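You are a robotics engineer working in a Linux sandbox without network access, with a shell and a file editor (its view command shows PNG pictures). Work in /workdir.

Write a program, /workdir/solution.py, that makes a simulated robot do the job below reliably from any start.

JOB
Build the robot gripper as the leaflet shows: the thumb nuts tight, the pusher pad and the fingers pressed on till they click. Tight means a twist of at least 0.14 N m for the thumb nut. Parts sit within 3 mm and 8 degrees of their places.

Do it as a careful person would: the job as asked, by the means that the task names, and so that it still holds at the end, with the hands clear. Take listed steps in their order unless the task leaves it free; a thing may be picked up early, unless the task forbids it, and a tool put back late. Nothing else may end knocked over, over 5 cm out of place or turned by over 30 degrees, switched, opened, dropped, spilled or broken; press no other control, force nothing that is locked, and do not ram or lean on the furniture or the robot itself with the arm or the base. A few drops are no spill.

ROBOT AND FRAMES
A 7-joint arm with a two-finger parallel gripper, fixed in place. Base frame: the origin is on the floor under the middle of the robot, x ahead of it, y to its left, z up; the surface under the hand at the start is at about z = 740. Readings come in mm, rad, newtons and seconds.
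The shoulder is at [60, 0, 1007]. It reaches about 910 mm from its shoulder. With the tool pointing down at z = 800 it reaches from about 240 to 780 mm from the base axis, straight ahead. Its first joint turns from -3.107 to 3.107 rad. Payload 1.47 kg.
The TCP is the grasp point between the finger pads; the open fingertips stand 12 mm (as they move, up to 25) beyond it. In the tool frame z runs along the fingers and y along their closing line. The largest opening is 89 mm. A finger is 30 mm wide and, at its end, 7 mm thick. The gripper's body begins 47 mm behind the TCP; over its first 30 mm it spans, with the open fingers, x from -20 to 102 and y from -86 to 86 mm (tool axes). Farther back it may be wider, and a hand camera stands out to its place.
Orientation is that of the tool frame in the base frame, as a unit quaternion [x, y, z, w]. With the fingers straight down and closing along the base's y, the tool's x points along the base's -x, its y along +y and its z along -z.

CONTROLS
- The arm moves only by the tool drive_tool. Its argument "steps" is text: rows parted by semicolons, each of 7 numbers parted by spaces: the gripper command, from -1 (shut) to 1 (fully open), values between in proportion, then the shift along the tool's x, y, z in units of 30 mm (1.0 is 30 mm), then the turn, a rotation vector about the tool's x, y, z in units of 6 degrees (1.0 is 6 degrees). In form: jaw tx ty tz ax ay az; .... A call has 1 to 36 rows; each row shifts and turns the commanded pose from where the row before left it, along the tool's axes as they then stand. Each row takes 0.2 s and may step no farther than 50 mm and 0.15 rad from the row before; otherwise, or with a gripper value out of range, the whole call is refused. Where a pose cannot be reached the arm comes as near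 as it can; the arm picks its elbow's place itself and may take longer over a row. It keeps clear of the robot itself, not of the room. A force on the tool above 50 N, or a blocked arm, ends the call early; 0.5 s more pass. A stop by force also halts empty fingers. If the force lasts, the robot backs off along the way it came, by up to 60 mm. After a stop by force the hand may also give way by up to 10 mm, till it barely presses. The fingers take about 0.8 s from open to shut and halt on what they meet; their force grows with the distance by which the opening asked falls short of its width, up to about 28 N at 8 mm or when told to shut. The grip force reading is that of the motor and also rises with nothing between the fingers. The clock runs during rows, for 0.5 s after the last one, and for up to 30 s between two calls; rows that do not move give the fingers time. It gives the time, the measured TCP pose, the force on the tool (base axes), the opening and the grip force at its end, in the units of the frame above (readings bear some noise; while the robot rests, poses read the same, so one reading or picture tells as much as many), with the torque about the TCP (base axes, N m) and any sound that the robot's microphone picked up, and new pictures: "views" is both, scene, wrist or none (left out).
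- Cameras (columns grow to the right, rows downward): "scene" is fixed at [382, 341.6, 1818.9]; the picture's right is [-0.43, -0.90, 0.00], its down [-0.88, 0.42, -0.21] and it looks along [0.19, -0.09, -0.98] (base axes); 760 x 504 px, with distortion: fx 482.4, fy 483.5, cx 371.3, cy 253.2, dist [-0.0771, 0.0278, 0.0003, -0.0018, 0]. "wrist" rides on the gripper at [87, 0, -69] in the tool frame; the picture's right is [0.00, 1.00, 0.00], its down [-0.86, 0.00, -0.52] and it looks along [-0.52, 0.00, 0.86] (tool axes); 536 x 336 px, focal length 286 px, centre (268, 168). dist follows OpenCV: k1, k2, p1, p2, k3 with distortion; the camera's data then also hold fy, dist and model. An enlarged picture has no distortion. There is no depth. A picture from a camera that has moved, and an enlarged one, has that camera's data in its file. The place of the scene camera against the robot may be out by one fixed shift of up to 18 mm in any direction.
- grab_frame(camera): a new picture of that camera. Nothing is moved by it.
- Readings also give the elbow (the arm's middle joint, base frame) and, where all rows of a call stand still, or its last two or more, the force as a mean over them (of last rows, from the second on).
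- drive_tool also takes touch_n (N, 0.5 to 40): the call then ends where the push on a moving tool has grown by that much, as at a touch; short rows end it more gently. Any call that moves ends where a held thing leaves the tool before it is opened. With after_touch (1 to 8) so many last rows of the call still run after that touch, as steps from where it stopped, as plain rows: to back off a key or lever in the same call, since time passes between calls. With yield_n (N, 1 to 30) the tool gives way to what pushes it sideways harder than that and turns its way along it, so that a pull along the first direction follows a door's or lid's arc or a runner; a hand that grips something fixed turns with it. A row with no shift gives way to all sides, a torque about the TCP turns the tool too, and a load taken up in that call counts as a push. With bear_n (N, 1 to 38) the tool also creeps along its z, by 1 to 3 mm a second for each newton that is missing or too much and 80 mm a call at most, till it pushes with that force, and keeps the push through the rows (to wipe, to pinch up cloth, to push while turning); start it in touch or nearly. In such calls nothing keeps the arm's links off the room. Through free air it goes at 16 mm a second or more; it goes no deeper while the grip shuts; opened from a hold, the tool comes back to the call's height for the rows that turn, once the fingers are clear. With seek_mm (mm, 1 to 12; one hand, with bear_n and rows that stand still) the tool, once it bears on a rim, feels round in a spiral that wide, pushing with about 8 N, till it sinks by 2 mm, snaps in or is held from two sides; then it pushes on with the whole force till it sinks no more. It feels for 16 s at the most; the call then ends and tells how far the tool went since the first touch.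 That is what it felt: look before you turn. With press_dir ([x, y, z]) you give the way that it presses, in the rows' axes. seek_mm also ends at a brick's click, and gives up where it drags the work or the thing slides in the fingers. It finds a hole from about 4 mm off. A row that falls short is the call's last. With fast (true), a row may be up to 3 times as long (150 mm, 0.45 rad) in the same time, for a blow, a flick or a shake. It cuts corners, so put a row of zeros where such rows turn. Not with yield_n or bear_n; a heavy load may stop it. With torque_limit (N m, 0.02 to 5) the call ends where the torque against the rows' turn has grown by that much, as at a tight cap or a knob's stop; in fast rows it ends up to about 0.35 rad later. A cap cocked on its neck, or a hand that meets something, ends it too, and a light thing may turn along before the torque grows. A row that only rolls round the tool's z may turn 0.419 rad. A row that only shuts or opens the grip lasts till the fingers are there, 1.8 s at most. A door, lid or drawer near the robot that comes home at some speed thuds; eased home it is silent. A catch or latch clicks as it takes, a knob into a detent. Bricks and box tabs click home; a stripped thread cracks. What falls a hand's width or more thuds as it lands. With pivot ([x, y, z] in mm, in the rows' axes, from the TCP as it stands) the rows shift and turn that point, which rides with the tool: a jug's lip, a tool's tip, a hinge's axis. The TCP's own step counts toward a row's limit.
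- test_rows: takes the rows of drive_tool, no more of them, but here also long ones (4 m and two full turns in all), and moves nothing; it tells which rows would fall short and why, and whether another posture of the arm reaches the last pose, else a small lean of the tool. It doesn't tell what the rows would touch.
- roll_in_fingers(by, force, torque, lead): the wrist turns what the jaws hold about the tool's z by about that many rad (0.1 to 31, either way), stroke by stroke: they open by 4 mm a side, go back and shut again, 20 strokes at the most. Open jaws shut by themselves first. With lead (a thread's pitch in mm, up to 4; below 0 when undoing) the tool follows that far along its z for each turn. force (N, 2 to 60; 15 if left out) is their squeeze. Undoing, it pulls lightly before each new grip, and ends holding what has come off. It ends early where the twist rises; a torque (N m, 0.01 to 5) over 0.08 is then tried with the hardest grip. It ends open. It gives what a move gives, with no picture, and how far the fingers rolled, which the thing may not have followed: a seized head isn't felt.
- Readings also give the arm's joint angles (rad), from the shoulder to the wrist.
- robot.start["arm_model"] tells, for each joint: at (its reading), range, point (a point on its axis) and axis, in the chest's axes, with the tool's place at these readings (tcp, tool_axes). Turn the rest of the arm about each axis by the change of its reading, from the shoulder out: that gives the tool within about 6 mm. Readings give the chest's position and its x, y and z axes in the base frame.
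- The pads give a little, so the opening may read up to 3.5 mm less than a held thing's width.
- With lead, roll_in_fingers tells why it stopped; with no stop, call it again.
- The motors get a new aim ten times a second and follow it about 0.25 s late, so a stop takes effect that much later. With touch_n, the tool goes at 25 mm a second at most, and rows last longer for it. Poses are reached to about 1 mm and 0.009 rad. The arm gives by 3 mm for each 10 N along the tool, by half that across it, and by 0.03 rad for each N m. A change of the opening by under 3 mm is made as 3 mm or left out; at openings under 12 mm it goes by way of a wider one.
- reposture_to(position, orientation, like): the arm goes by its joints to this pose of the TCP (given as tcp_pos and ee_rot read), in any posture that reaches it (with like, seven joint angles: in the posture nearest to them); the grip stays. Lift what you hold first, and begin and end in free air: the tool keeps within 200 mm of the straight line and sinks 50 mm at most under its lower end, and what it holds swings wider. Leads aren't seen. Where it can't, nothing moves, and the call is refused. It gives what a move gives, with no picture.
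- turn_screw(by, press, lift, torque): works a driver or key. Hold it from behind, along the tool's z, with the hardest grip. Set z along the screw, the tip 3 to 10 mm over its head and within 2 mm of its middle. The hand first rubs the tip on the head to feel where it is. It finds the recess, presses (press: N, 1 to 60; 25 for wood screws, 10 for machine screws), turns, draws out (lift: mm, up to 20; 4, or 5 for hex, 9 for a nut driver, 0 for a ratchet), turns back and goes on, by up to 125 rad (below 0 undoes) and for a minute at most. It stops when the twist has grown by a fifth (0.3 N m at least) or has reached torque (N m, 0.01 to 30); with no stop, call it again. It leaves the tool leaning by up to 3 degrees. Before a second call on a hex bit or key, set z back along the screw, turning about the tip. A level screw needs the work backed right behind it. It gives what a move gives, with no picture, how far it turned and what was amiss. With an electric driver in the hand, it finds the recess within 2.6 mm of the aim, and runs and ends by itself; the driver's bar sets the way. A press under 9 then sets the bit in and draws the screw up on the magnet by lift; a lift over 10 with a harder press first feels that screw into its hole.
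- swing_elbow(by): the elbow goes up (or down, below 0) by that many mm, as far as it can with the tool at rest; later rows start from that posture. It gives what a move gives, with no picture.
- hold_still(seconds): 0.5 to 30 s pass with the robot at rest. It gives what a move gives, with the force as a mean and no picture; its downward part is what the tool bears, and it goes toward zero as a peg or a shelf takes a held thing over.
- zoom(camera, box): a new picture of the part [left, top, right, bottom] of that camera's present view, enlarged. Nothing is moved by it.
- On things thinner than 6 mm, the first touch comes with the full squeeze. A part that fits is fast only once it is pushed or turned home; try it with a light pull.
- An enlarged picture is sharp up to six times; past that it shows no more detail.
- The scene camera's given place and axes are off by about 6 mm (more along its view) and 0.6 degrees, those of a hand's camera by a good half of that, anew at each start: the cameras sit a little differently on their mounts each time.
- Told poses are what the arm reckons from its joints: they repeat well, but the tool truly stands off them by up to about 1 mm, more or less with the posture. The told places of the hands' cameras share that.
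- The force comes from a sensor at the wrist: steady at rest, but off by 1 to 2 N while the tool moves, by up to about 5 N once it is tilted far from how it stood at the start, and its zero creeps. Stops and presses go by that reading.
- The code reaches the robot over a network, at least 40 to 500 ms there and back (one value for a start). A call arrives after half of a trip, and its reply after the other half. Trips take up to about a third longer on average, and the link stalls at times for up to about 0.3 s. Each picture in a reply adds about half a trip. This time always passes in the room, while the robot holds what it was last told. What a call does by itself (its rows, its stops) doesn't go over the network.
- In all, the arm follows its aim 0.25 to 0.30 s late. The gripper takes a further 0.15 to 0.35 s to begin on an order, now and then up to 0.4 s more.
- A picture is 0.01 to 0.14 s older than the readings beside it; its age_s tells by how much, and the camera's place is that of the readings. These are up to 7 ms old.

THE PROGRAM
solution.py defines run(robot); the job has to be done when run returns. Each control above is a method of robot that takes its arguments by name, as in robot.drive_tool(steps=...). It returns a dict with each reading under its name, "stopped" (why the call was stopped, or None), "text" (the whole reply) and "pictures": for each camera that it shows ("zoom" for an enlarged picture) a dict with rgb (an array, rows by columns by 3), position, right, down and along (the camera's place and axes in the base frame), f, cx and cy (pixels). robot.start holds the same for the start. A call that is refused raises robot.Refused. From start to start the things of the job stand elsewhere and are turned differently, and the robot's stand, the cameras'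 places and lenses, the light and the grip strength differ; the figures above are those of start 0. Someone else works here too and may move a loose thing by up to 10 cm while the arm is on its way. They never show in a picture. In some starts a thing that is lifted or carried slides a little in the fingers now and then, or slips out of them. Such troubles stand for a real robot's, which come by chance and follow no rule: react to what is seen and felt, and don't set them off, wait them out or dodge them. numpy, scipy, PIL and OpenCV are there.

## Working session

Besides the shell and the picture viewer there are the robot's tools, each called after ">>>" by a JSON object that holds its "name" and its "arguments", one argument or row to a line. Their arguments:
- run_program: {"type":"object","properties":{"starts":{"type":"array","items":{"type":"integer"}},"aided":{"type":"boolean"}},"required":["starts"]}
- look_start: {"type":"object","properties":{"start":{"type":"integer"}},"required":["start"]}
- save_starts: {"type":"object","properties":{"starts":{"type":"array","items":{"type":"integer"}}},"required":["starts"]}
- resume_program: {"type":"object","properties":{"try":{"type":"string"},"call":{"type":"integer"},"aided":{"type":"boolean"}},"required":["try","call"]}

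Start 0 reads:
clock: 0.0
tcp_pos: [396.4, -14.0, 1094.0]
ee_rot: [0.0, 1.0, 0.0, 0.0]
ft_force: [0.0, 0.0, 0.0]
ft_torque: [0.0, 0.0, 0.0]
gripper_width: 88.7
finger_force: 0.1
joint angles: [-1.485, -0.977, 0.813, 2.065, 0.668, 1.81, 2.375]
elbow: [79.0, 225.0, 1200.9]
chest position: [0.2, 0.1, 1007.1]
chest axes: [[1.0, -0.0002, 0.0], [0.0002, 1.0, 0.0], [0.0, 0.0, 1.0]]
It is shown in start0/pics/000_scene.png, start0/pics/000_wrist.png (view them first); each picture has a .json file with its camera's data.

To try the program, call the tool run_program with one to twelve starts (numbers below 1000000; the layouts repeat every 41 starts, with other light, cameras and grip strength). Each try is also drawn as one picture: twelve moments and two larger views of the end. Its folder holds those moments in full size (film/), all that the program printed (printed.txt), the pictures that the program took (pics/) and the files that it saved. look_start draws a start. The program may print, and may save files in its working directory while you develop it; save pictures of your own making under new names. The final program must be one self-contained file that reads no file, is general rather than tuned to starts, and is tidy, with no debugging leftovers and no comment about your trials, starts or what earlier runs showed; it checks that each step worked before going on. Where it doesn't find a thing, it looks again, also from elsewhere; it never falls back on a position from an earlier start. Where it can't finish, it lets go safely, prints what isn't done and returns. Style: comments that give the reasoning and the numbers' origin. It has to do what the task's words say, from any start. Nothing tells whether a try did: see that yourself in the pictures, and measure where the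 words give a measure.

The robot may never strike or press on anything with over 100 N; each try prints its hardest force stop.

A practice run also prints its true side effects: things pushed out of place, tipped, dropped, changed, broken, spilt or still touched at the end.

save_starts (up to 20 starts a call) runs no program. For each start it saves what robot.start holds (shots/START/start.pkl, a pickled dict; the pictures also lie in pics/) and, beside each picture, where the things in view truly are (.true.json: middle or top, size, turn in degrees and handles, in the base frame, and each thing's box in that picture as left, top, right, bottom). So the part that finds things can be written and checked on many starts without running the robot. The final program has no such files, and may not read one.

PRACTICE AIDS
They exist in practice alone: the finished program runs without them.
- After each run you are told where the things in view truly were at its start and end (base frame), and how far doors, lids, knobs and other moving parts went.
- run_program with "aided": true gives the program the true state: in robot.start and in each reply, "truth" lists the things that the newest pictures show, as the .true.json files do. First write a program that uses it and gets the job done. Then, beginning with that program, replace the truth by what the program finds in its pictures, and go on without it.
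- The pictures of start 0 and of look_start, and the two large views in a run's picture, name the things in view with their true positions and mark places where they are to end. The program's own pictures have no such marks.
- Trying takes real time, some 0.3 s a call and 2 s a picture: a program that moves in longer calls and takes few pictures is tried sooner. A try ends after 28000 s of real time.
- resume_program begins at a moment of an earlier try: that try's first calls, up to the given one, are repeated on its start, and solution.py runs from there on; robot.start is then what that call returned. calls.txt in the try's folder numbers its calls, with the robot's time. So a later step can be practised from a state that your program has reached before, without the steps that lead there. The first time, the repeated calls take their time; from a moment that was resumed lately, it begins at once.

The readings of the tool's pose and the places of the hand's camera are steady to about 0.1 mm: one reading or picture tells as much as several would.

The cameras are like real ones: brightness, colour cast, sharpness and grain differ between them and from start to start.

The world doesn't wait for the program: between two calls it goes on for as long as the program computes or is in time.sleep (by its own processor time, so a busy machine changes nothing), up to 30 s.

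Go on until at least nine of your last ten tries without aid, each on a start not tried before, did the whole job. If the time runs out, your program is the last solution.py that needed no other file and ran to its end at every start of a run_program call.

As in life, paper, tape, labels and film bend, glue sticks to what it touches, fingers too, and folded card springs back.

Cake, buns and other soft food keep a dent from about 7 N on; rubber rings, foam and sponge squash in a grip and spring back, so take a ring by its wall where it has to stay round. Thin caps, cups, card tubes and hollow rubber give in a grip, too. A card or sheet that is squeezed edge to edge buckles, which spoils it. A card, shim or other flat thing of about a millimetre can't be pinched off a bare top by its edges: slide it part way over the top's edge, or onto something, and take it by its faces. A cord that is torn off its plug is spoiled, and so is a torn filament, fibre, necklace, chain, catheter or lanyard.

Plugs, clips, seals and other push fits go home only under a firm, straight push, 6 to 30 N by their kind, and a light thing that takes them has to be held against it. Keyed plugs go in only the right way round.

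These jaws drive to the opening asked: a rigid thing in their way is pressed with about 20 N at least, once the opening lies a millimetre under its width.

```bash
cd /workdir; ls -laR . | head -50; cat start0/pics/*.json; nproc; free -g; python3 -c "import cv2, scipy, numpy; print(cv2.__version__, scipy.__version__, numpy.__version__)"; pip list 2>/dev/null
```

```text
.:
total 16
drwxr-xr-x  4 agent agent 4096 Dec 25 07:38 .
drwxr-xr-x 22 root  root  4096 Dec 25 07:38 ..
drwxr-xr-x  2 agent agent 4096 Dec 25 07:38 pics
drwxr-xr-x  3 agent agent 4096 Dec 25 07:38 start0

./pics:
total 8
drwxr-xr-x 2 agent agent 4096 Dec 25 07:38 .
drwxr-xr-x 4 agent agent 4096 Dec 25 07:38 ..

./start0:
total 12
drwxr-xr-x 3 agent agent 4096 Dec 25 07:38 .
drwxr-xr-x 4 agent agent 4096 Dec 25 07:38 ..
drwxr-xr-x 2 agent agent 4096 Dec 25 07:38 pics

./start0/pics:
total 796
drwxr-xr-x 2 agent agent   4096 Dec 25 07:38 .
drwxr-xr-x 3 agent agent   4096 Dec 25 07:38 ..
-rw-r--r-- 1 agent agent    274 Jan  1  1970 000_scene.json
-rw-r--r-- 1 agent agent 521596 Jan  1  1970 000_scene.png
-rw-r--r-- 1 agent agent    195 Jan  1  1970 000_wrist.json
-rw-r--r-- 1 agent agent 271248 Jan  1  1970 000_wrist.png
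{"position": [382.0, 341.6, 1818.9], "right": [-0.4314, -0.9022, 0.0], "down": [-0.8826, 0.422, -0.207], "along": [0.1868, -0.0893, -0.9783], "f": 482.4, "cx": 371.3, "cy": 253.2, "fy": 483.5, "dist": [-0.0771, 0.0278, 0.0003, -0.0018, 0], "model": "radial", "age_s": 0.028}{"position": [309.3, -13.6, 1164.1], "right": [0.0007, 1.0, -0.0005], "down": [0.8558, -0.0003, 0.5173], "along": [0.5173, -0.0008, -0.8558], "f": 285.8, "cx": 268.0, "cy": 168.0, "age_s": 0.025}2
               total        used        free      shared  buff/cache   available
Mem:               3           0           3           0           0           3
Swap:              0           0           0
4.12.0 1.16.1 2.3.5
```

View /workdir/start0/pics/000_scene.png

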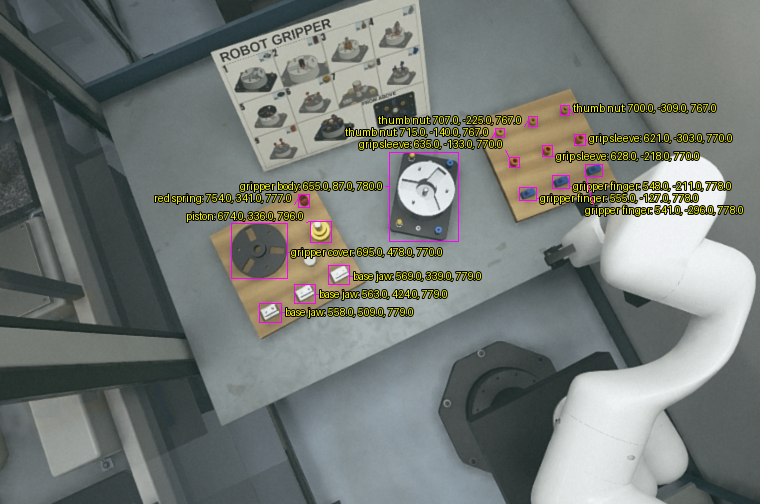

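View /workdir/start0/pics/000_wrist.png

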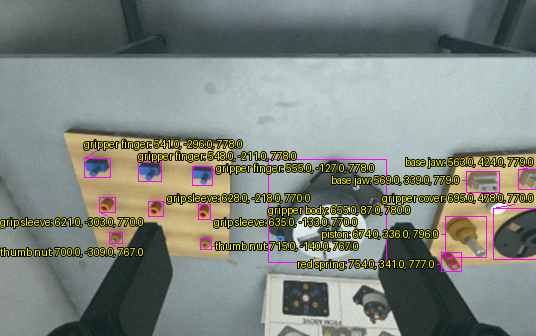

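>>> {"name": "save_starts", "arguments": {
  "starts": [0,1,2,3,4,5,6,7,8,9,10,11,12,13,14,15,16,17,18,19]
}}

```text
shots/0: start.pkl, pics/000_scene.true.json, pics/000_wrist.true.json
shots/1: start.pkl, pics/000_scene.true.json, pics/000_wrist.true.json
shots/2: start.pkl, pics/000_scene.true.json, pics/000_wrist.true.json
shots/3: start.pkl, pics/000_scene.true.json, pics/000_wrist.true.json
shots/4: start.pkl, pics/000_scene.true.json, pics/000_wrist.true.json
shots/5: start.pkl, pics/000_scene.true.json, pics/000_wrist.true.json
shots/6: start.pkl, pics/000_scene.true.json, pics/000_wrist.true.json
shots/7: start.pkl, pics/000_scene.true.json, pics/000_wrist.true.json
shots/8: start.pkl, pics/000_scene.true.json, pics/000_wrist.true.json
shots/9: start.pkl, pics/000_scene.true.json, pics/000_wrist.true.json
shots/10: start.pkl, pics/000_scene.true.json, pics/000_wrist.true.json
shots/11: start.pkl, pics/000_scene.true.json, pics/000_wrist.true.json
shots/12: start.pkl, pics/000_scene.true.json, pics/000_wrist.true.json
shots/13: start.pkl, pics/000_scene.true.json, pics/000_wrist.true.json
shots/14: start.pkl, pics/000_scene.true.json, pics/000_wrist.true.json
shots/15: start.pkl, pics/000_scene.true.json, pics/000_wrist.true.json
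shots/16: start.pkl, pics/000_scene.true.json, pics/000_wrist.true.json
shots/17: start.pkl, pics/000_scene.true.json, pics/000_wrist.true.json
shots/18: start.pkl, pics/000_scene.true.json, pics/000_wrist.true.json
shots/19: start.pkl, pics/000_scene.true.json, pics/000_wrist.true.json
```

```bash
cd /workdir; ls -R shots | head -30; cat shots/0/pics/*scene*.true.json; python3 -c "
import pickle
d=pickle.load(open('shots/0/start.pkl','rb'))
for k,v in d.items():
    if k!='pictures': print(k,':',v)
    else:
        for c,p in v.items(): print(c,{a:(b if a!='rgb' else b.shape) for a,b in p.items()})
"
```

```text
shots:
0
1
10
11
12
13
14
15
16
17
18
19
2
3
4
5
6
7
8
9

shots/0:
pics
start.pkl

shots/0/pics:
000_scene.json
000_scene.png
000_scene.true.json
{"time_s": 0.0, "things": [{"name": "gripper body", "centre": [655.0, 87.0, 780.0], "size": [192.0, 132.0, 81.0], "yaw": -36.0, "tilt": 0, "foot_top_z": [740.0, 821.0], "box": [389, 152, 458, 241]}, {"name": "red spring", "centre": [754.0, 341.0, 777.0], "size": [21.0, 21.0, 34.0], "yaw": -86.0, "tilt": 0, "foot_top_z": [760.0, 794.0], "box": [298, 194, 309, 207]}, {"name": "piston", "centre": [674.0, 336.0, 796.0], "size": [44.0, 44.0, 72.0], "yaw": -86.0, "tilt": 0, "foot_top_z": [760.0, 832.0], "box": [310, 221, 331, 242]}, {"name": "base jaw", "centre": [558.0, 509.0, 779.0], "size": [40.0, 24.0, 38.0], "yaw": -86.0, "tilt": 0, "foot_top_z": [760.0, 798.0], "box": [259, 303, 281, 322]}, {"name": "grip sleeve", "centre": [635.0, -133.0, 770.0], "size": [18.0, 18.0, 20.0], "yaw": -95.0, "tilt": 0, "foot_top_z": [760.0, 780.0], "box": [509, 157, 519, 167]}, {"name": "base jaw", "centre": [563.0, 424.0, 779.0], "size": [40.0, 24.0, 38.0], "yaw": -86.0, "tilt": 0, "foot_top_z": [760.0, 798.0], "box": [294, 284, 315,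 303]}, {"name": "grip sleeve", "centre": [628.0, -218.0, 770.0], "size": [18.0, 18.0, 20.0], "yaw": -95.0, "tilt": 0, "foot_top_z": [760.0, 780.0], "box": [542, 145, 552, 156]}, {"name": "base jaw", "centre": [569.0, 339.0, 779.0], "size": [40.0, 24.0, 38.0], "yaw": -86.0, "tilt": 0, "foot_top_z": [760.0, 798.0], "box": [328, 265, 349, 284]}, {"name": "grip sleeve", "centre": [621.0, -303.0, 770.0], "size": [18.0, 18.0, 20.0], "yaw": -95.0, "tilt": 0, "foot_top_z": [760.0, 780.0], "box": [574, 134, 585, 145]}, {"name": "gripper cover", "centre": [695.0, 478.0, 770.0], "size": [123.0, 123.0, 20.0], "yaw": -86.0, "tilt": 0, "foot_top_z": [760.0, 780.0], "box": [231, 223, 287, 278]}, {"name": "gripper finger", "centre": [555.0, -127.0, 778.0], "size": [30.0, 16.0, 37.0], "yaw": -95.0, "tilt": 0, "foot_top_z": [760.0, 797.0], "box": [519, 187, 536, 200]}, {"name": "thumb nut", "centre": [715.0, -140.0, 767.0], "size": [20.0, 20.0, 14.0], "yaw": -95.0, "tilt": 0, "foot_top_z": [760.0, 774.0], "box": [495, 128, 504, 137]}, {"name": "gripper finger", "centre": [548.0, -211.0, 778.0], "size": [30.0, 16.0, 37.0], "yaw": -95.0, "tilt": 0, "foot_top_z": [760.0, 797.0], "box": [552, 175, 569, 188]}, {"name": "thumb nut", "centre": [707.0, -225.0, 767.0], "size": [20.0, 20.0, 14.0], "yaw": -95.0, "tilt": 0, "foot_top_z": [760.0, 774.0], "box": [528, 116, 537, 126]}, {"name": "gripper finger", "centre": [541.0, -296.0, 778.0], "size": [30.0, 16.0, 37.0], "yaw": -95.0, "tilt": 0, "foot_top_z": [760.0, 797.0], "box": [585, 164, 602, 176]}, {"name": "thumb nut", "centre": [700.0, -309.0, 767.0], "size": [20.0, 20.0, 14.0], "yaw": -95.0, "tilt": 0, "foot_top_z": [760.0, 774.0], "box": [560, 105, 569, 115]}]}stopped : None
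text : clock: 0.0
tcp_pos: [396.4, -14.0, 1094.0]
ee_rot: [0.0, 1.0, 0.0, 0.0]
ft_force: [0.0, 0.0, 0.0]
ft_torque: [0.0, 0.0, 0.0]
gripper_width: 88.7
finger_force: 0.1
joint angles: [-1.485, -0.977, 0.813, 2.065, 0.668, 1.81, 2.375]
elbow: [79.0, 225.0, 1200.9]
chest position: [0.2, 0.1, 1007.1]
chest axes: [[1.0, -0.0002, 0.0], [0.0002, 1.0, 0.0], [0.0, 0.0, 1.0]]
clock : 0.0
tcp_pos : [396.4, -14.0, 1094.0]
ee_rot : [0.0, 1.0, 0.0, 0.0]
ft_force : [0.0, 0.0, 0.0]
ft_torque : [0.0, 0.0, 0.0]
gripper_width : 88.7
finger_force : 0.1
joint angles : [-1.485, -0.977, 0.813, 2.065, 0.668, 1.81, 2.375]
elbow : [79.0, 225.0, 1200.9]
chest position : [0.2, 0.1, 1007.1]
chest axes : [[1.0, -0.0002, 0.0], [0.0002, 1.0, 0.0], [0.0, 0.0, 1.0]]
scene {'position': array([ 382. ,  341.6, 1818.9]), 'right': array([-0.4314, -0.9022,  0.    ]), 'down': array([-0.8826,  0.422 , -0.207 ]), 'along': array([ 0.1868, -0.0893, -0.9783]), 'f': 482.4, 'cx': 371.3, 'cy': 253.2, 'fy': 483.5, 'dist': array([-0.0771,  0.0278,  0.0003, -0.0018,  0.    ]), 'model': 'radial', 'age_s': 0.028, 'rgb': (504, 760, 3)}
wrist {'position': array([ 309.3,  -13.6, 1164.1]), 'right': array([ 7.e-04,  1.e+00, -5.e-04]), 'down': array([ 8.558e-01, -3.000e-04,  5.173e-01]), 'along': array([ 5.173e-01, -8.000e-04, -8.558e-01]), 'f': 285.8, 'cx': 268.0, 'cy': 168.0, 'age_s': 0.025, 'rgb': (336, 536, 3)}
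arm_model : {'at': [-1.48528, -0.97756, 0.8135, 2.06507, 0.66881, 1.80921, 2.37487], 'range': [[-3.05433, 3.05433], [-2.02458, 2.05949], [-3.05433, 3.05433], [-0.05236, 3.15905], [-3.05433, 3.05433], [-1.65806, 3.10669], [-3.05433, 3.05433]], 'point': [[60.0, 0.0, 0.0], [60.0, 0.0, 0.0], [39.2, 242.1, 163.8], [79.0, 225.2, 193.7], [341.7, 38.9, 333.7], [341.7, 38.9, 333.7], [396.4, -13.8, 236.7]], 'axis': [[0.0, 0.0, 1.0], [0.9963, 0.0854, 0.0], [-0.0708, 0.8261, 0.559], [0.6497, 0.4635, -0.6026], [0.6999, -0.6741, 0.2362], [0.6937, 0.7203, -0.0001], [0.0, -0.0001, -1.0]], 'slides': [False, False, False, False, False, False, False], 'tcp': [396.4, -13.8, 86.9], 'tool_axes': [[-1.0, -0.0001, 0.0], [-0.0001, 1.0, -0.0001], [0.0, -0.0001, -1.0]]}
```

```bash
cd /workdir; cat > solution.py <<'E'
import numpy as np, cv2
def run(robot):
    r=robot.zoom(camera='scene', box=[200,0,440,170])
    print(r['text'])
    for i,b in enumerate([[210,20,330,100],[310,0,430,80],[220,90,340,170],[320,60,440,140],[370,150,480,245],[210,190,370,340],[480,85,640,225]]):
        r=robot.zoom(camera='scene', box=b)
        print({k:(v if k!='rgb' else v.shape) for k,v in r['pictures']['zoom'].items()})
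    print(dir(robot))
E
python3 - <<'E'
import json,glob
from PIL import Image
ims=[Image.open(f'/workdir/shots/{i}/pics/000_scene.png') for i in range(1,13)]
W,H=ims[0].size
for k in range(3):
    m=Image.new('RGB',(W*2,H*2))
    for i in range(4): m.paste(ims[k*4+i].resize((W,H)),((i%2)*W,(i//2)*H))
    m.save(f'/workdir/pics/m{k}.png')
for s in range(20):
    t=json.load(open(f'/workdir/shots/{s}/pics/000_scene.true.json'))['things']
    print(s,[(x['name'],x['centre'],x['yaw']) for x in t if x['name'] in('gripper body','gripper cover','piston')], len(t), sorted(set(x['name'] for x in t)))
E
```

```text
0 [('gripper body', [655.0, 87.0, 780.0], -36.0), ('piston', [674.0, 336.0, 796.0], -86.0), ('gripper cover', [695.0, 478.0, 770.0], -86.0)] 16 ['base jaw', 'grip sleeve', 'gripper body', 'gripper cover', 'gripper finger', 'piston', 'red spring', 'thumb nut']
1 [('gripper body', [566.0, 81.0, 780.0], 138.0), ('piston', [554.0, 344.0, 796.0], -87.0), ('gripper cover', [577.0, 485.0, 770.0], -87.0)] 16 ['base jaw', 'grip sleeve', 'gripper body', 'gripper cover', 'gripper finger', 'piston', 'red spring', 'thumb nut']
2 [('gripper body', [594.0, 172.0, 780.0], -177.0), ('piston', [569.0, 343.0, 796.0], -102.0), ('gripper cover', [627.0, 474.0, 770.0], -102.0)] 16 ['base jaw', 'grip sleeve', 'gripper body', 'gripper cover', 'gripper finger', 'piston', 'red spring', 'thumb nut']
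3 [('gripper body', [487.0, 59.0, 780.0], -135.0), ('piston', [570.0, 300.0, 796.0], -72.0), ('gripper cover', [557.0, 442.0, 770.0], -72.0)] 16 ['base jaw', 'grip sleeve', 'gripper body', 'gripper cover', 'gripper finger', 'piston', 'red spring', 'thumb nut']
4 [('gripper body', [555.0, 23.0, 780.0], -32.0), ('piston', [592.0, 225.0, 796.0], -84.0), ('gripper cover', [608.0, 368.0, 770.0], -84.0)] 16 ['base jaw', 'grip sleeve', 'gripper body', 'gripper cover', 'gripper finger', 'piston', 'red spring', 'thumb nut']
5 [('gripper body', [570.0, -70.0, 780.0], 88.0), ('piston', [645.0, 150.0, 796.0], -80.0), ('gripper cover', [650.0, 293.0, 770.0], -80.0)] 16 ['base jaw', 'grip sleeve', 'gripper body', 'gripper cover', 'gripper finger', 'piston', 'red spring', 'thumb nut']
6 [('gripper body', [636.0, 10.0, 780.0], 55.0), ('piston', [613.0, 220.0, 796.0], -104.0), ('gripper cover', [676.0, 349.0, 770.0], -104.0)] 16 ['base jaw', 'grip sleeve', 'gripper body', 'gripper cover', 'gripper finger', 'piston', 'red spring', 'thumb nut']
7 [('gripper body', [511.0, -30.0, 780.0], -5.0), ('piston', [591.0, 201.0, 796.0], -100.0), ('gripper cover', [645.0, 333.0, 770.0], -100.0)] 16 ['base jaw', 'grip sleeve', 'gripper body', 'gripper cover', 'gripper finger', 'piston', 'red spring', 'thumb nut']
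8 [('gripper body', [602.0, 82.0, 780.0], 78.0), ('piston', [664.0, 299.0, 796.0], -84.0), ('gripper cover', [679.0, 441.0, 770.0], -84.0)] 16 ['base jaw', 'grip sleeve', 'gripper body', 'gripper cover', 'gripper finger', 'piston', 'red spring', 'thumb nut']
9 [('gripper body', [575.0, 136.0, 780.0], -14.0), ('piston', [554.0, 321.0, 796.0], -80.0), ('gripper cover', [561.0, 464.0, 770.0], -80.0)] 16 ['base jaw', 'grip sleeve', 'gripper body', 'gripper cover', 'gripper finger', 'piston', 'red spring', 'thumb nut']
10 [('gripper body', [551.0, 18.0, 780.0], 40.0), ('piston', [603.0, 232.0, 796.0], -93.0), ('gripper cover', [639.0, 370.0, 770.0], -93.0)] 16 ['base jaw', 'grip sleeve', 'gripper body', 'gripper cover', 'gripper finger', 'piston', 'red spring', 'thumb nut']
11 [('gripper body', [483.0, -10.0, 780.0], 137.0), ('piston', [549.0, 224.0, 796.0], -81.0), ('gripper cover', [558.0, 367.0, 770.0], -81.0)] 16 ['base jaw', 'grip sleeve', 'gripper body', 'gripper cover', 'gripper finger', 'piston', 'red spring', 'thumb nut']
12 [('gripper body', [574.0, -13.0, 780.0], -35.0), ('piston', [676.0, 196.0, 796.0], -80.0), ('gripper cover', [680.0, 340.0, 770.0], -80.0)] 16 ['base jaw', 'grip sleeve', 'gripper body', 'gripper cover', 'gripper finger', 'piston', 'red spring', 'thumb nut']
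13 [('gripper body', [517.0, 59.0, 780.0], 56.0), ('piston', [535.0, 254.0, 796.0], -100.0), ('gripper cover', [588.0, 387.0, 770.0], -100.0)] 16 ['base jaw', 'grip sleeve', 'gripper body', 'gripper cover', 'gripper finger', 'piston', 'red spring', 'thumb nut']
14 [('gripper body', [639.0, -13.0, 780.0], -179.0), ('piston', [597.0, 197.0, 796.0], -90.0), ('gripper cover', [626.0, 337.0, 770.0], -90.0)] 16 ['base jaw', 'grip sleeve', 'gripper body', 'gripper cover', 'gripper finger', 'piston', 'red spring', 'thumb nut']
15 [('gripper body', [450.0, 64.0, 780.0], -169.0), ('piston', [455.0, 282.0, 796.0], -108.0), ('gripper cover', [526.0, 406.0, 770.0], -108.0)] 16 ['base jaw', 'grip sleeve', 'gripper body', 'gripper cover', 'gripper finger', 'piston', 'red spring', 'thumb nut']
16 [('gripper body', [596.0, 1.0, 780.0], 157.0), ('piston', [662.0, 199.0, 796.0], -80.0), ('gripper cover', [666.0, 342.0, 770.0], -80.0)] 16 ['base jaw', 'grip sleeve', 'gripper body', 'gripper cover', 'gripper finger', 'piston', 'red spring', 'thumb nut']
17 [('gripper body', [500.0, 63.0, 780.0], -170.0), ('piston', [576.0, 290.0, 796.0], -76.0), ('gripper cover', [570.0, 433.0, 770.0], -76.0)] 16 ['base jaw', 'grip sleeve', 'gripper body', 'gripper cover', 'gripper finger', 'piston', 'red spring', 'thumb nut']
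18 [('gripper body', [475.0, 21.0, 780.0], -5.0), ('piston', [536.0, 176.0, 796.0], -83.0), ('gripper cover', [550.0, 319.0, 770.0], -83.0)] 16 ['base jaw', 'grip sleeve', 'gripper body', 'gripper cover', 'gripper finger', 'piston', 'red spring', 'thumb nut']
19 [('gripper body', [509.0, 92.0, 780.0], -2.0), ('piston', [605.0, 316.0, 796.0], -84.0), ('gripper cover', [620.0, 459.0, 770.0], -84.0)] 16 ['base jaw', 'grip sleeve', 'gripper body', 'gripper cover', 'gripper finger', 'piston', 'red spring', 'thumb nut']
```

>>> {"name": "run_program", "arguments": {
  "starts": [0],
  "aided": true
}}

```text
start 0: the program ran to its end; ended at 4 s after 8 calls; force stops 0; side effects: none; picture: runs/002_start0/film.png
truly, at the start (base frame, mm): gripper body middle [655.0, 87.0, 780.0], turned -36.0 degrees; red spring middle [754.0, 341.0, 777.0], turned -86.0 degrees; piston middle [674.0, 336.0, 796.0], turned -86.0 degrees; base jaw middle [558.0, 509.0, 779.0], turned -86.0 degrees; grip sleeve middle [635.0, -133.0, 770.0], turned -95.0 degrees; base jaw middle [563.0, 424.0, 779.0], turned -86.0 degrees; grip sleeve middle [628.0, -218.0, 770.0], turned -95.0 degrees; base jaw middle [569.0, 339.0, 779.0], turned -86.0 degrees; grip sleeve middle [621.0, -303.0, 770.0], turned -95.0 degrees; gripper cover middle [695.0, 478.0, 770.0], turned -86.0 degrees; gripper finger middle [555.0, -127.0, 778.0], turned -95.0 degrees; thumb nut middle [715.0, -140.0, 767.0], turned -95.0 degrees; gripper finger middle [548.0, -211.0, 778.0], turned -95.0 degrees; thumb nut middle [707.0, -225.0, 767.0], turned -95.0 degrees; gripper finger middle [541.0, -296.0, 778.0], turned -95.0 degrees; thumb nut middle [700.0, -309.0, 767.0], turned -95.0 degrees
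truly, at the end (base frame, mm): gripper body middle [655.0, 87.0, 780.0], turned -36.0 degrees; red spring middle [754.0, 341.0, 777.0], turned -86.0 degrees; piston middle [674.0, 336.0, 796.0], turned -86.0 degrees; base jaw middle [558.0, 509.0, 779.0], turned -86.0 degrees; grip sleeve middle [635.0, -133.0, 770.0], turned -95.0 degrees; base jaw middle [563.0, 424.0, 779.0], turned -86.0 degrees; grip sleeve middle [628.0, -218.0, 770.0], turned -95.0 degrees; base jaw middle [569.0, 339.0, 779.0], turned -86.0 degrees; grip sleeve middle [621.0, -303.0, 770.0], turned -95.0 degrees; gripper cover middle [695.0, 478.0, 770.0], turned -86.0 degrees; gripper finger middle [555.0, -127.0, 778.0], turned -95.0 degrees; thumb nut middle [715.0, -140.0, 767.0], turned -95.0 degrees; gripper finger middle [548.0, -211.0, 778.0], turned -95.0 degrees; thumb nut middle [707.0, -225.0, 767.0], turned -95.0 degrees; gripper finger middle [541.0, -296.0, 778.0], turned -95.0 degrees; thumb nut middle [700.0, -309.0, 767.0], turned -95.0 degrees
2.86 times; it has an f, cx and cy of its own
{'position': array([ 382. ,  341.6, 1818.9]), 'right': array([-0.4314, -0.9022,  0.    ]), 'down': array([-0.8826,  0.422 , -0.207 ]), 'along': array([ 0.1868, -0.0893, -0.9783]), 'f': 2890.3, 'cx': 998.1, 'cy': 1427.6, 'age_s': 0.046, 'rgb': (505, 760, 3)}
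{'position': array([ 382. ,  341.6, 1818.9]), 'right': array([-0.4314, -0.9022,  0.    ]), 'down': array([-0.8826,  0.422 , -0.207 ]), 'along': array([ 0.1868, -0.0893, -0.9783]), 'f': 2908.4, 'cx': 386.2, 'cy': 1556.8, 'age_s': 0.041, 'rgb': (505, 760, 3)}
{'position': array([ 382. ,  341.6, 1818.9]), 'right': array([-0.4314, -0.9022,  0.    ]), 'down': array([-0.8826,  0.422 , -0.207 ]), 'along': array([ 0.1868, -0.0893, -0.9783]), 'f': 2967.4, 'cx': 948.1, 'cy': 1016.5, 'age_s': 0.022, 'rgb': (505, 760, 3)}
{'position': array([ 382. ,  341.6, 1818.9]), 'right': array([-0.4314, -0.9022,  0.    ]), 'down': array([-0.8826,  0.422 , -0.207 ]), 'along': array([ 0.1868, -0.0893, -0.9783]), 'f': 2964.2, 'cx': 324.3, 'cy': 1201.4, 'age_s': 0.024, 'rgb': (505, 760, 3)}
{'position': array([ 382. ,  341.6, 1818.9]), 'right': array([-0.4314, -0.9022,  0.    ]), 'down': array([-0.8826,  0.422 , -0.207 ]), 'along': array([ 0.1868, -0.0893, -0.9783]), 'f': 2544.2, 'cx': 94.2, 'cy': 547.8, 'age_s': 0.032, 'rgb': (505, 760, 3)}
{'position': array([ 382. ,  341.6, 1818.9]), 'right': array([-0.4314, -0.9022,  0.    ]), 'down': array([-0.8826,  0.422 , -0.207 ]), 'along': array([ 0.1868, -0.0893, -0.9783]), 'f': 1610.8, 'cx': 653.8, 'cy': 212.5, 'age_s': 0.024, 'rgb': (505, 760, 3)}
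{'position': array([ 382. ,  341.6, 1818.9]), 'right': array([-0.4314, -0.9022,  0.    ]), 'down': array([-0.8826,  0.422 , -0.207 ]), 'along': array([ 0.1868, -0.0893, -0.9783]), 'f': 1676.7, 'cx': -293.2, 'cy': 602.6, 'age_s': 0.052, 'rgb': (505, 760, 3)}
['Refused', '__class__', '__delattr__', '__dict__', '__dir__', '__doc__', '__eq__', '__firstlineno__', '__format__', '__ge__', '__getattr__', '__getattribute__', '__getstate__', '__gt__', '__hash__', '__init__', '__init_subclass__', '__le__', '__lt__', '__module__', '__ne__', '__new__', '__reduce__', '__reduce_ex__', '__repr__', '__setattr__', '__sizeof__', '__static_attributes__', '__str__', '__subclasshook__', '__weakref__', '_answer', '_n', 'start']
```

```bash
cd /workdir; ls -R runs/002_start0; cat runs/002_start0/calls.txt; cat runs/002_start0/printed.txt | head
```

```text
runs/002_start0:
calls.txt
film
film.png
pics
printed.txt
solution.py

runs/002_start0/film:
00_0s.png
01_0s.png
02_0s.png
03_0s.png
04_0s.png
05_0s.png
06_4s.png
07_4s.png
08_4s.png
09_4s.png
10_4s.png
11_4s.png

runs/002_start0/pics:
000_scene.json
000_scene.png
000_wrist.json
000_wrist.png
001_zoom.json
001_zoom.png
002_zoom.json
002_zoom.png
003_zoom.json
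003_zoom.png
004_zoom.json
004_zoom.png
005_zoom.json
005_zoom.png
006_zoom.json
006_zoom.png
007_zoom.json
007_zoom.png
008_zoom.json
008_zoom.png
1 0.2 s zoom
2 0.6 s zoom
3 1.1 s zoom
4 1.5 s zoom
5 2.0 s zoom
6 2.5 s zoom
7 2.9 s zoom
8 3.4 s zoom
2.86 times; it has an f, cx and cy of its own
{'position': array([ 382. ,  341.6, 1818.9]), 'right': array([-0.4314, -0.9022,  0.    ]), 'down': array([-0.8826,  0.422 , -0.207 ]), 'along': array([ 0.1868, -0.0893, -0.9783]), 'f': 2890.3, 'cx': 998.1, 'cy': 1427.6, 'age_s': 0.046, 'rgb': (505, 760, 3)}
{'position': array([ 382. ,  341.6, 1818.9]), 'right': array([-0.4314, -0.9022,  0.    ]), 'down': array([-0.8826,  0.422 , -0.207 ]), 'along': array([ 0.1868, -0.0893, -0.9783]), 'f': 2908.4, 'cx': 386.2, 'cy': 1556.8, 'age_s': 0.041, 'rgb': (505, 760, 3)}
{'position': array([ 382. ,  341.6, 1818.9]), 'right': array([-0.4314, -0.9022,  0.    ]), 'down': array([-0.8826,  0.422 , -0.207 ]), 'along': array([ 0.1868, -0.0893, -0.9783]), 'f': 2967.4, 'cx': 948.1, 'cy': 1016.5, 'age_s': 0.022, 'rgb': (505, 760, 3)}
{'position': array([ 382. ,  341.6, 1818.9]), 'right': array([-0.4314, -0.9022,  0.    ]), 'down': array([-0.8826,  0.422 , -0.207 ]), 'along': array([ 0.1868, -0.0893, -0.9783]), 'f': 2964.2, 'cx': 324.3, 'cy': 1201.4, 'age_s': 0.024, 'rgb': (505, 760, 3)}
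{'position': array([ 382. ,  341.6, 1818.9]), 'right': array([-0.4314, -0.9022,  0.    ]), 'down': array([-0.8826,  0.422 , -0.207 ]), 'along': array([ 0.1868, -0.0893, -0.9783]), 'f': 2544.2, 'cx': 94.2, 'cy': 547.8, 'age_s': 0.032, 'rgb': (505, 760, 3)}
{'position': array([ 382. ,  341.6, 1818.9]), 'right': array([-0.4314, -0.9022,  0.    ]), 'down': array([-0.8826,  0.422 , -0.207 ]), 'along': array([ 0.1868, -0.0893, -0.9783]), 'f': 1610.8, 'cx': 653.8, 'cy': 212.5, 'age_s': 0.024, 'rgb': (505, 760, 3)}
{'position': array([ 382. ,  341.6, 1818.9]), 'right': array([-0.4314, -0.9022,  0.    ]), 'down': array([-0.8826,  0.422 , -0.207 ]), 'along': array([ 0.1868, -0.0893, -0.9783]), 'f': 1676.7, 'cx': -293.2, 'cy': 602.6, 'age_s': 0.052, 'rgb': (505, 760, 3)}
['Refused', '__class__', '__delattr__', '__dict__', '__dir__', '__doc__', '__eq__', '__firstlineno__', '__format__', '__ge__', '__getattr__', '__getattribute__', '__getstate__', '__gt__', '__hash__', '__init__', '__init_subclass__', '__le__', '__lt__', '__module__', '__ne__', '__new__', '__reduce__', '__reduce_ex__', '__repr__', '__setattr__', '__sizeof__', '__static_attributes__', '__str__', '__subclasshook__', '__weakref__', '_answer', '_n', 'start']
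```

View /workdir/runs/002_start0/film.png

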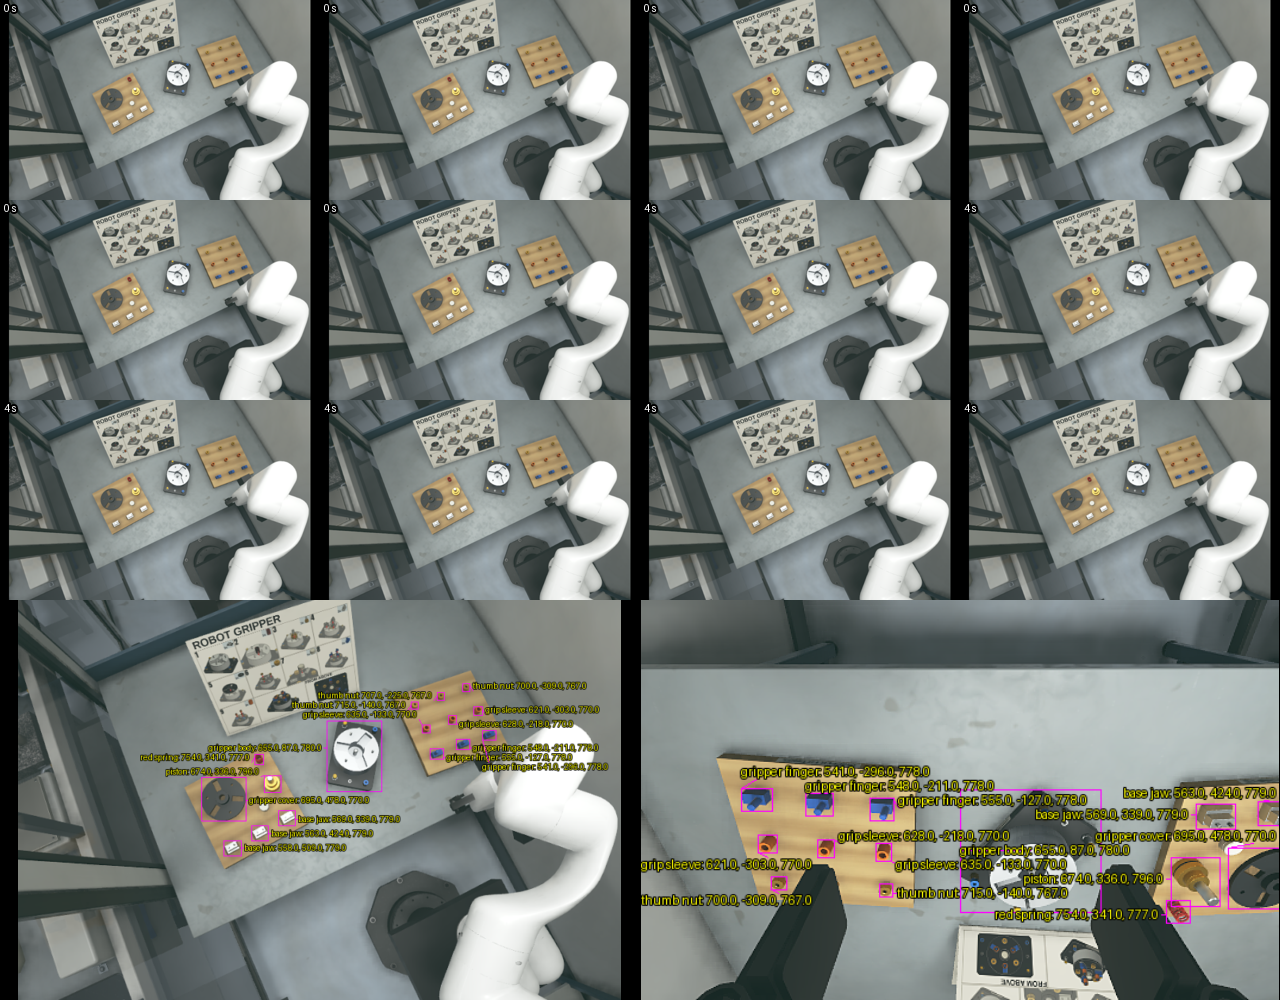

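```bash
cd /workdir; cat > mont.py <<'E'
import sys
from PIL import Image
def mont(files,out,cols=2,scale=1.0):
    ims=[Image.open(f).convert('RGB') for f in files]
    W=int(max(i.size[0] for i in ims)*scale);H=int(max(i.size[1] for i in ims)*scale)
    rows=(len(ims)+cols-1)//cols
    m=Image.new('RGB',(W*cols,H*rows))
    for k,i in enumerate(ims):
        m.paste(i.resize((int(i.size[0]*scale),int(i.size[1]*scale)),Image.LANCZOS),((k%cols)*W,(k//cols)*H))
    m.save(out)
if __name__=='__main__':
    mont(sys.argv[4:],sys.argv[1],int(sys.argv[2]),float(sys.argv[3]))
E
p=runs/002_start0/pics; python3 mont.py pics/a.png 2 1 $p/00[2-5]_zoom.png; python3 mont.py pics/b.png 2 1 $p/00[1678]_zoom.png
```

```text
(no output)
```

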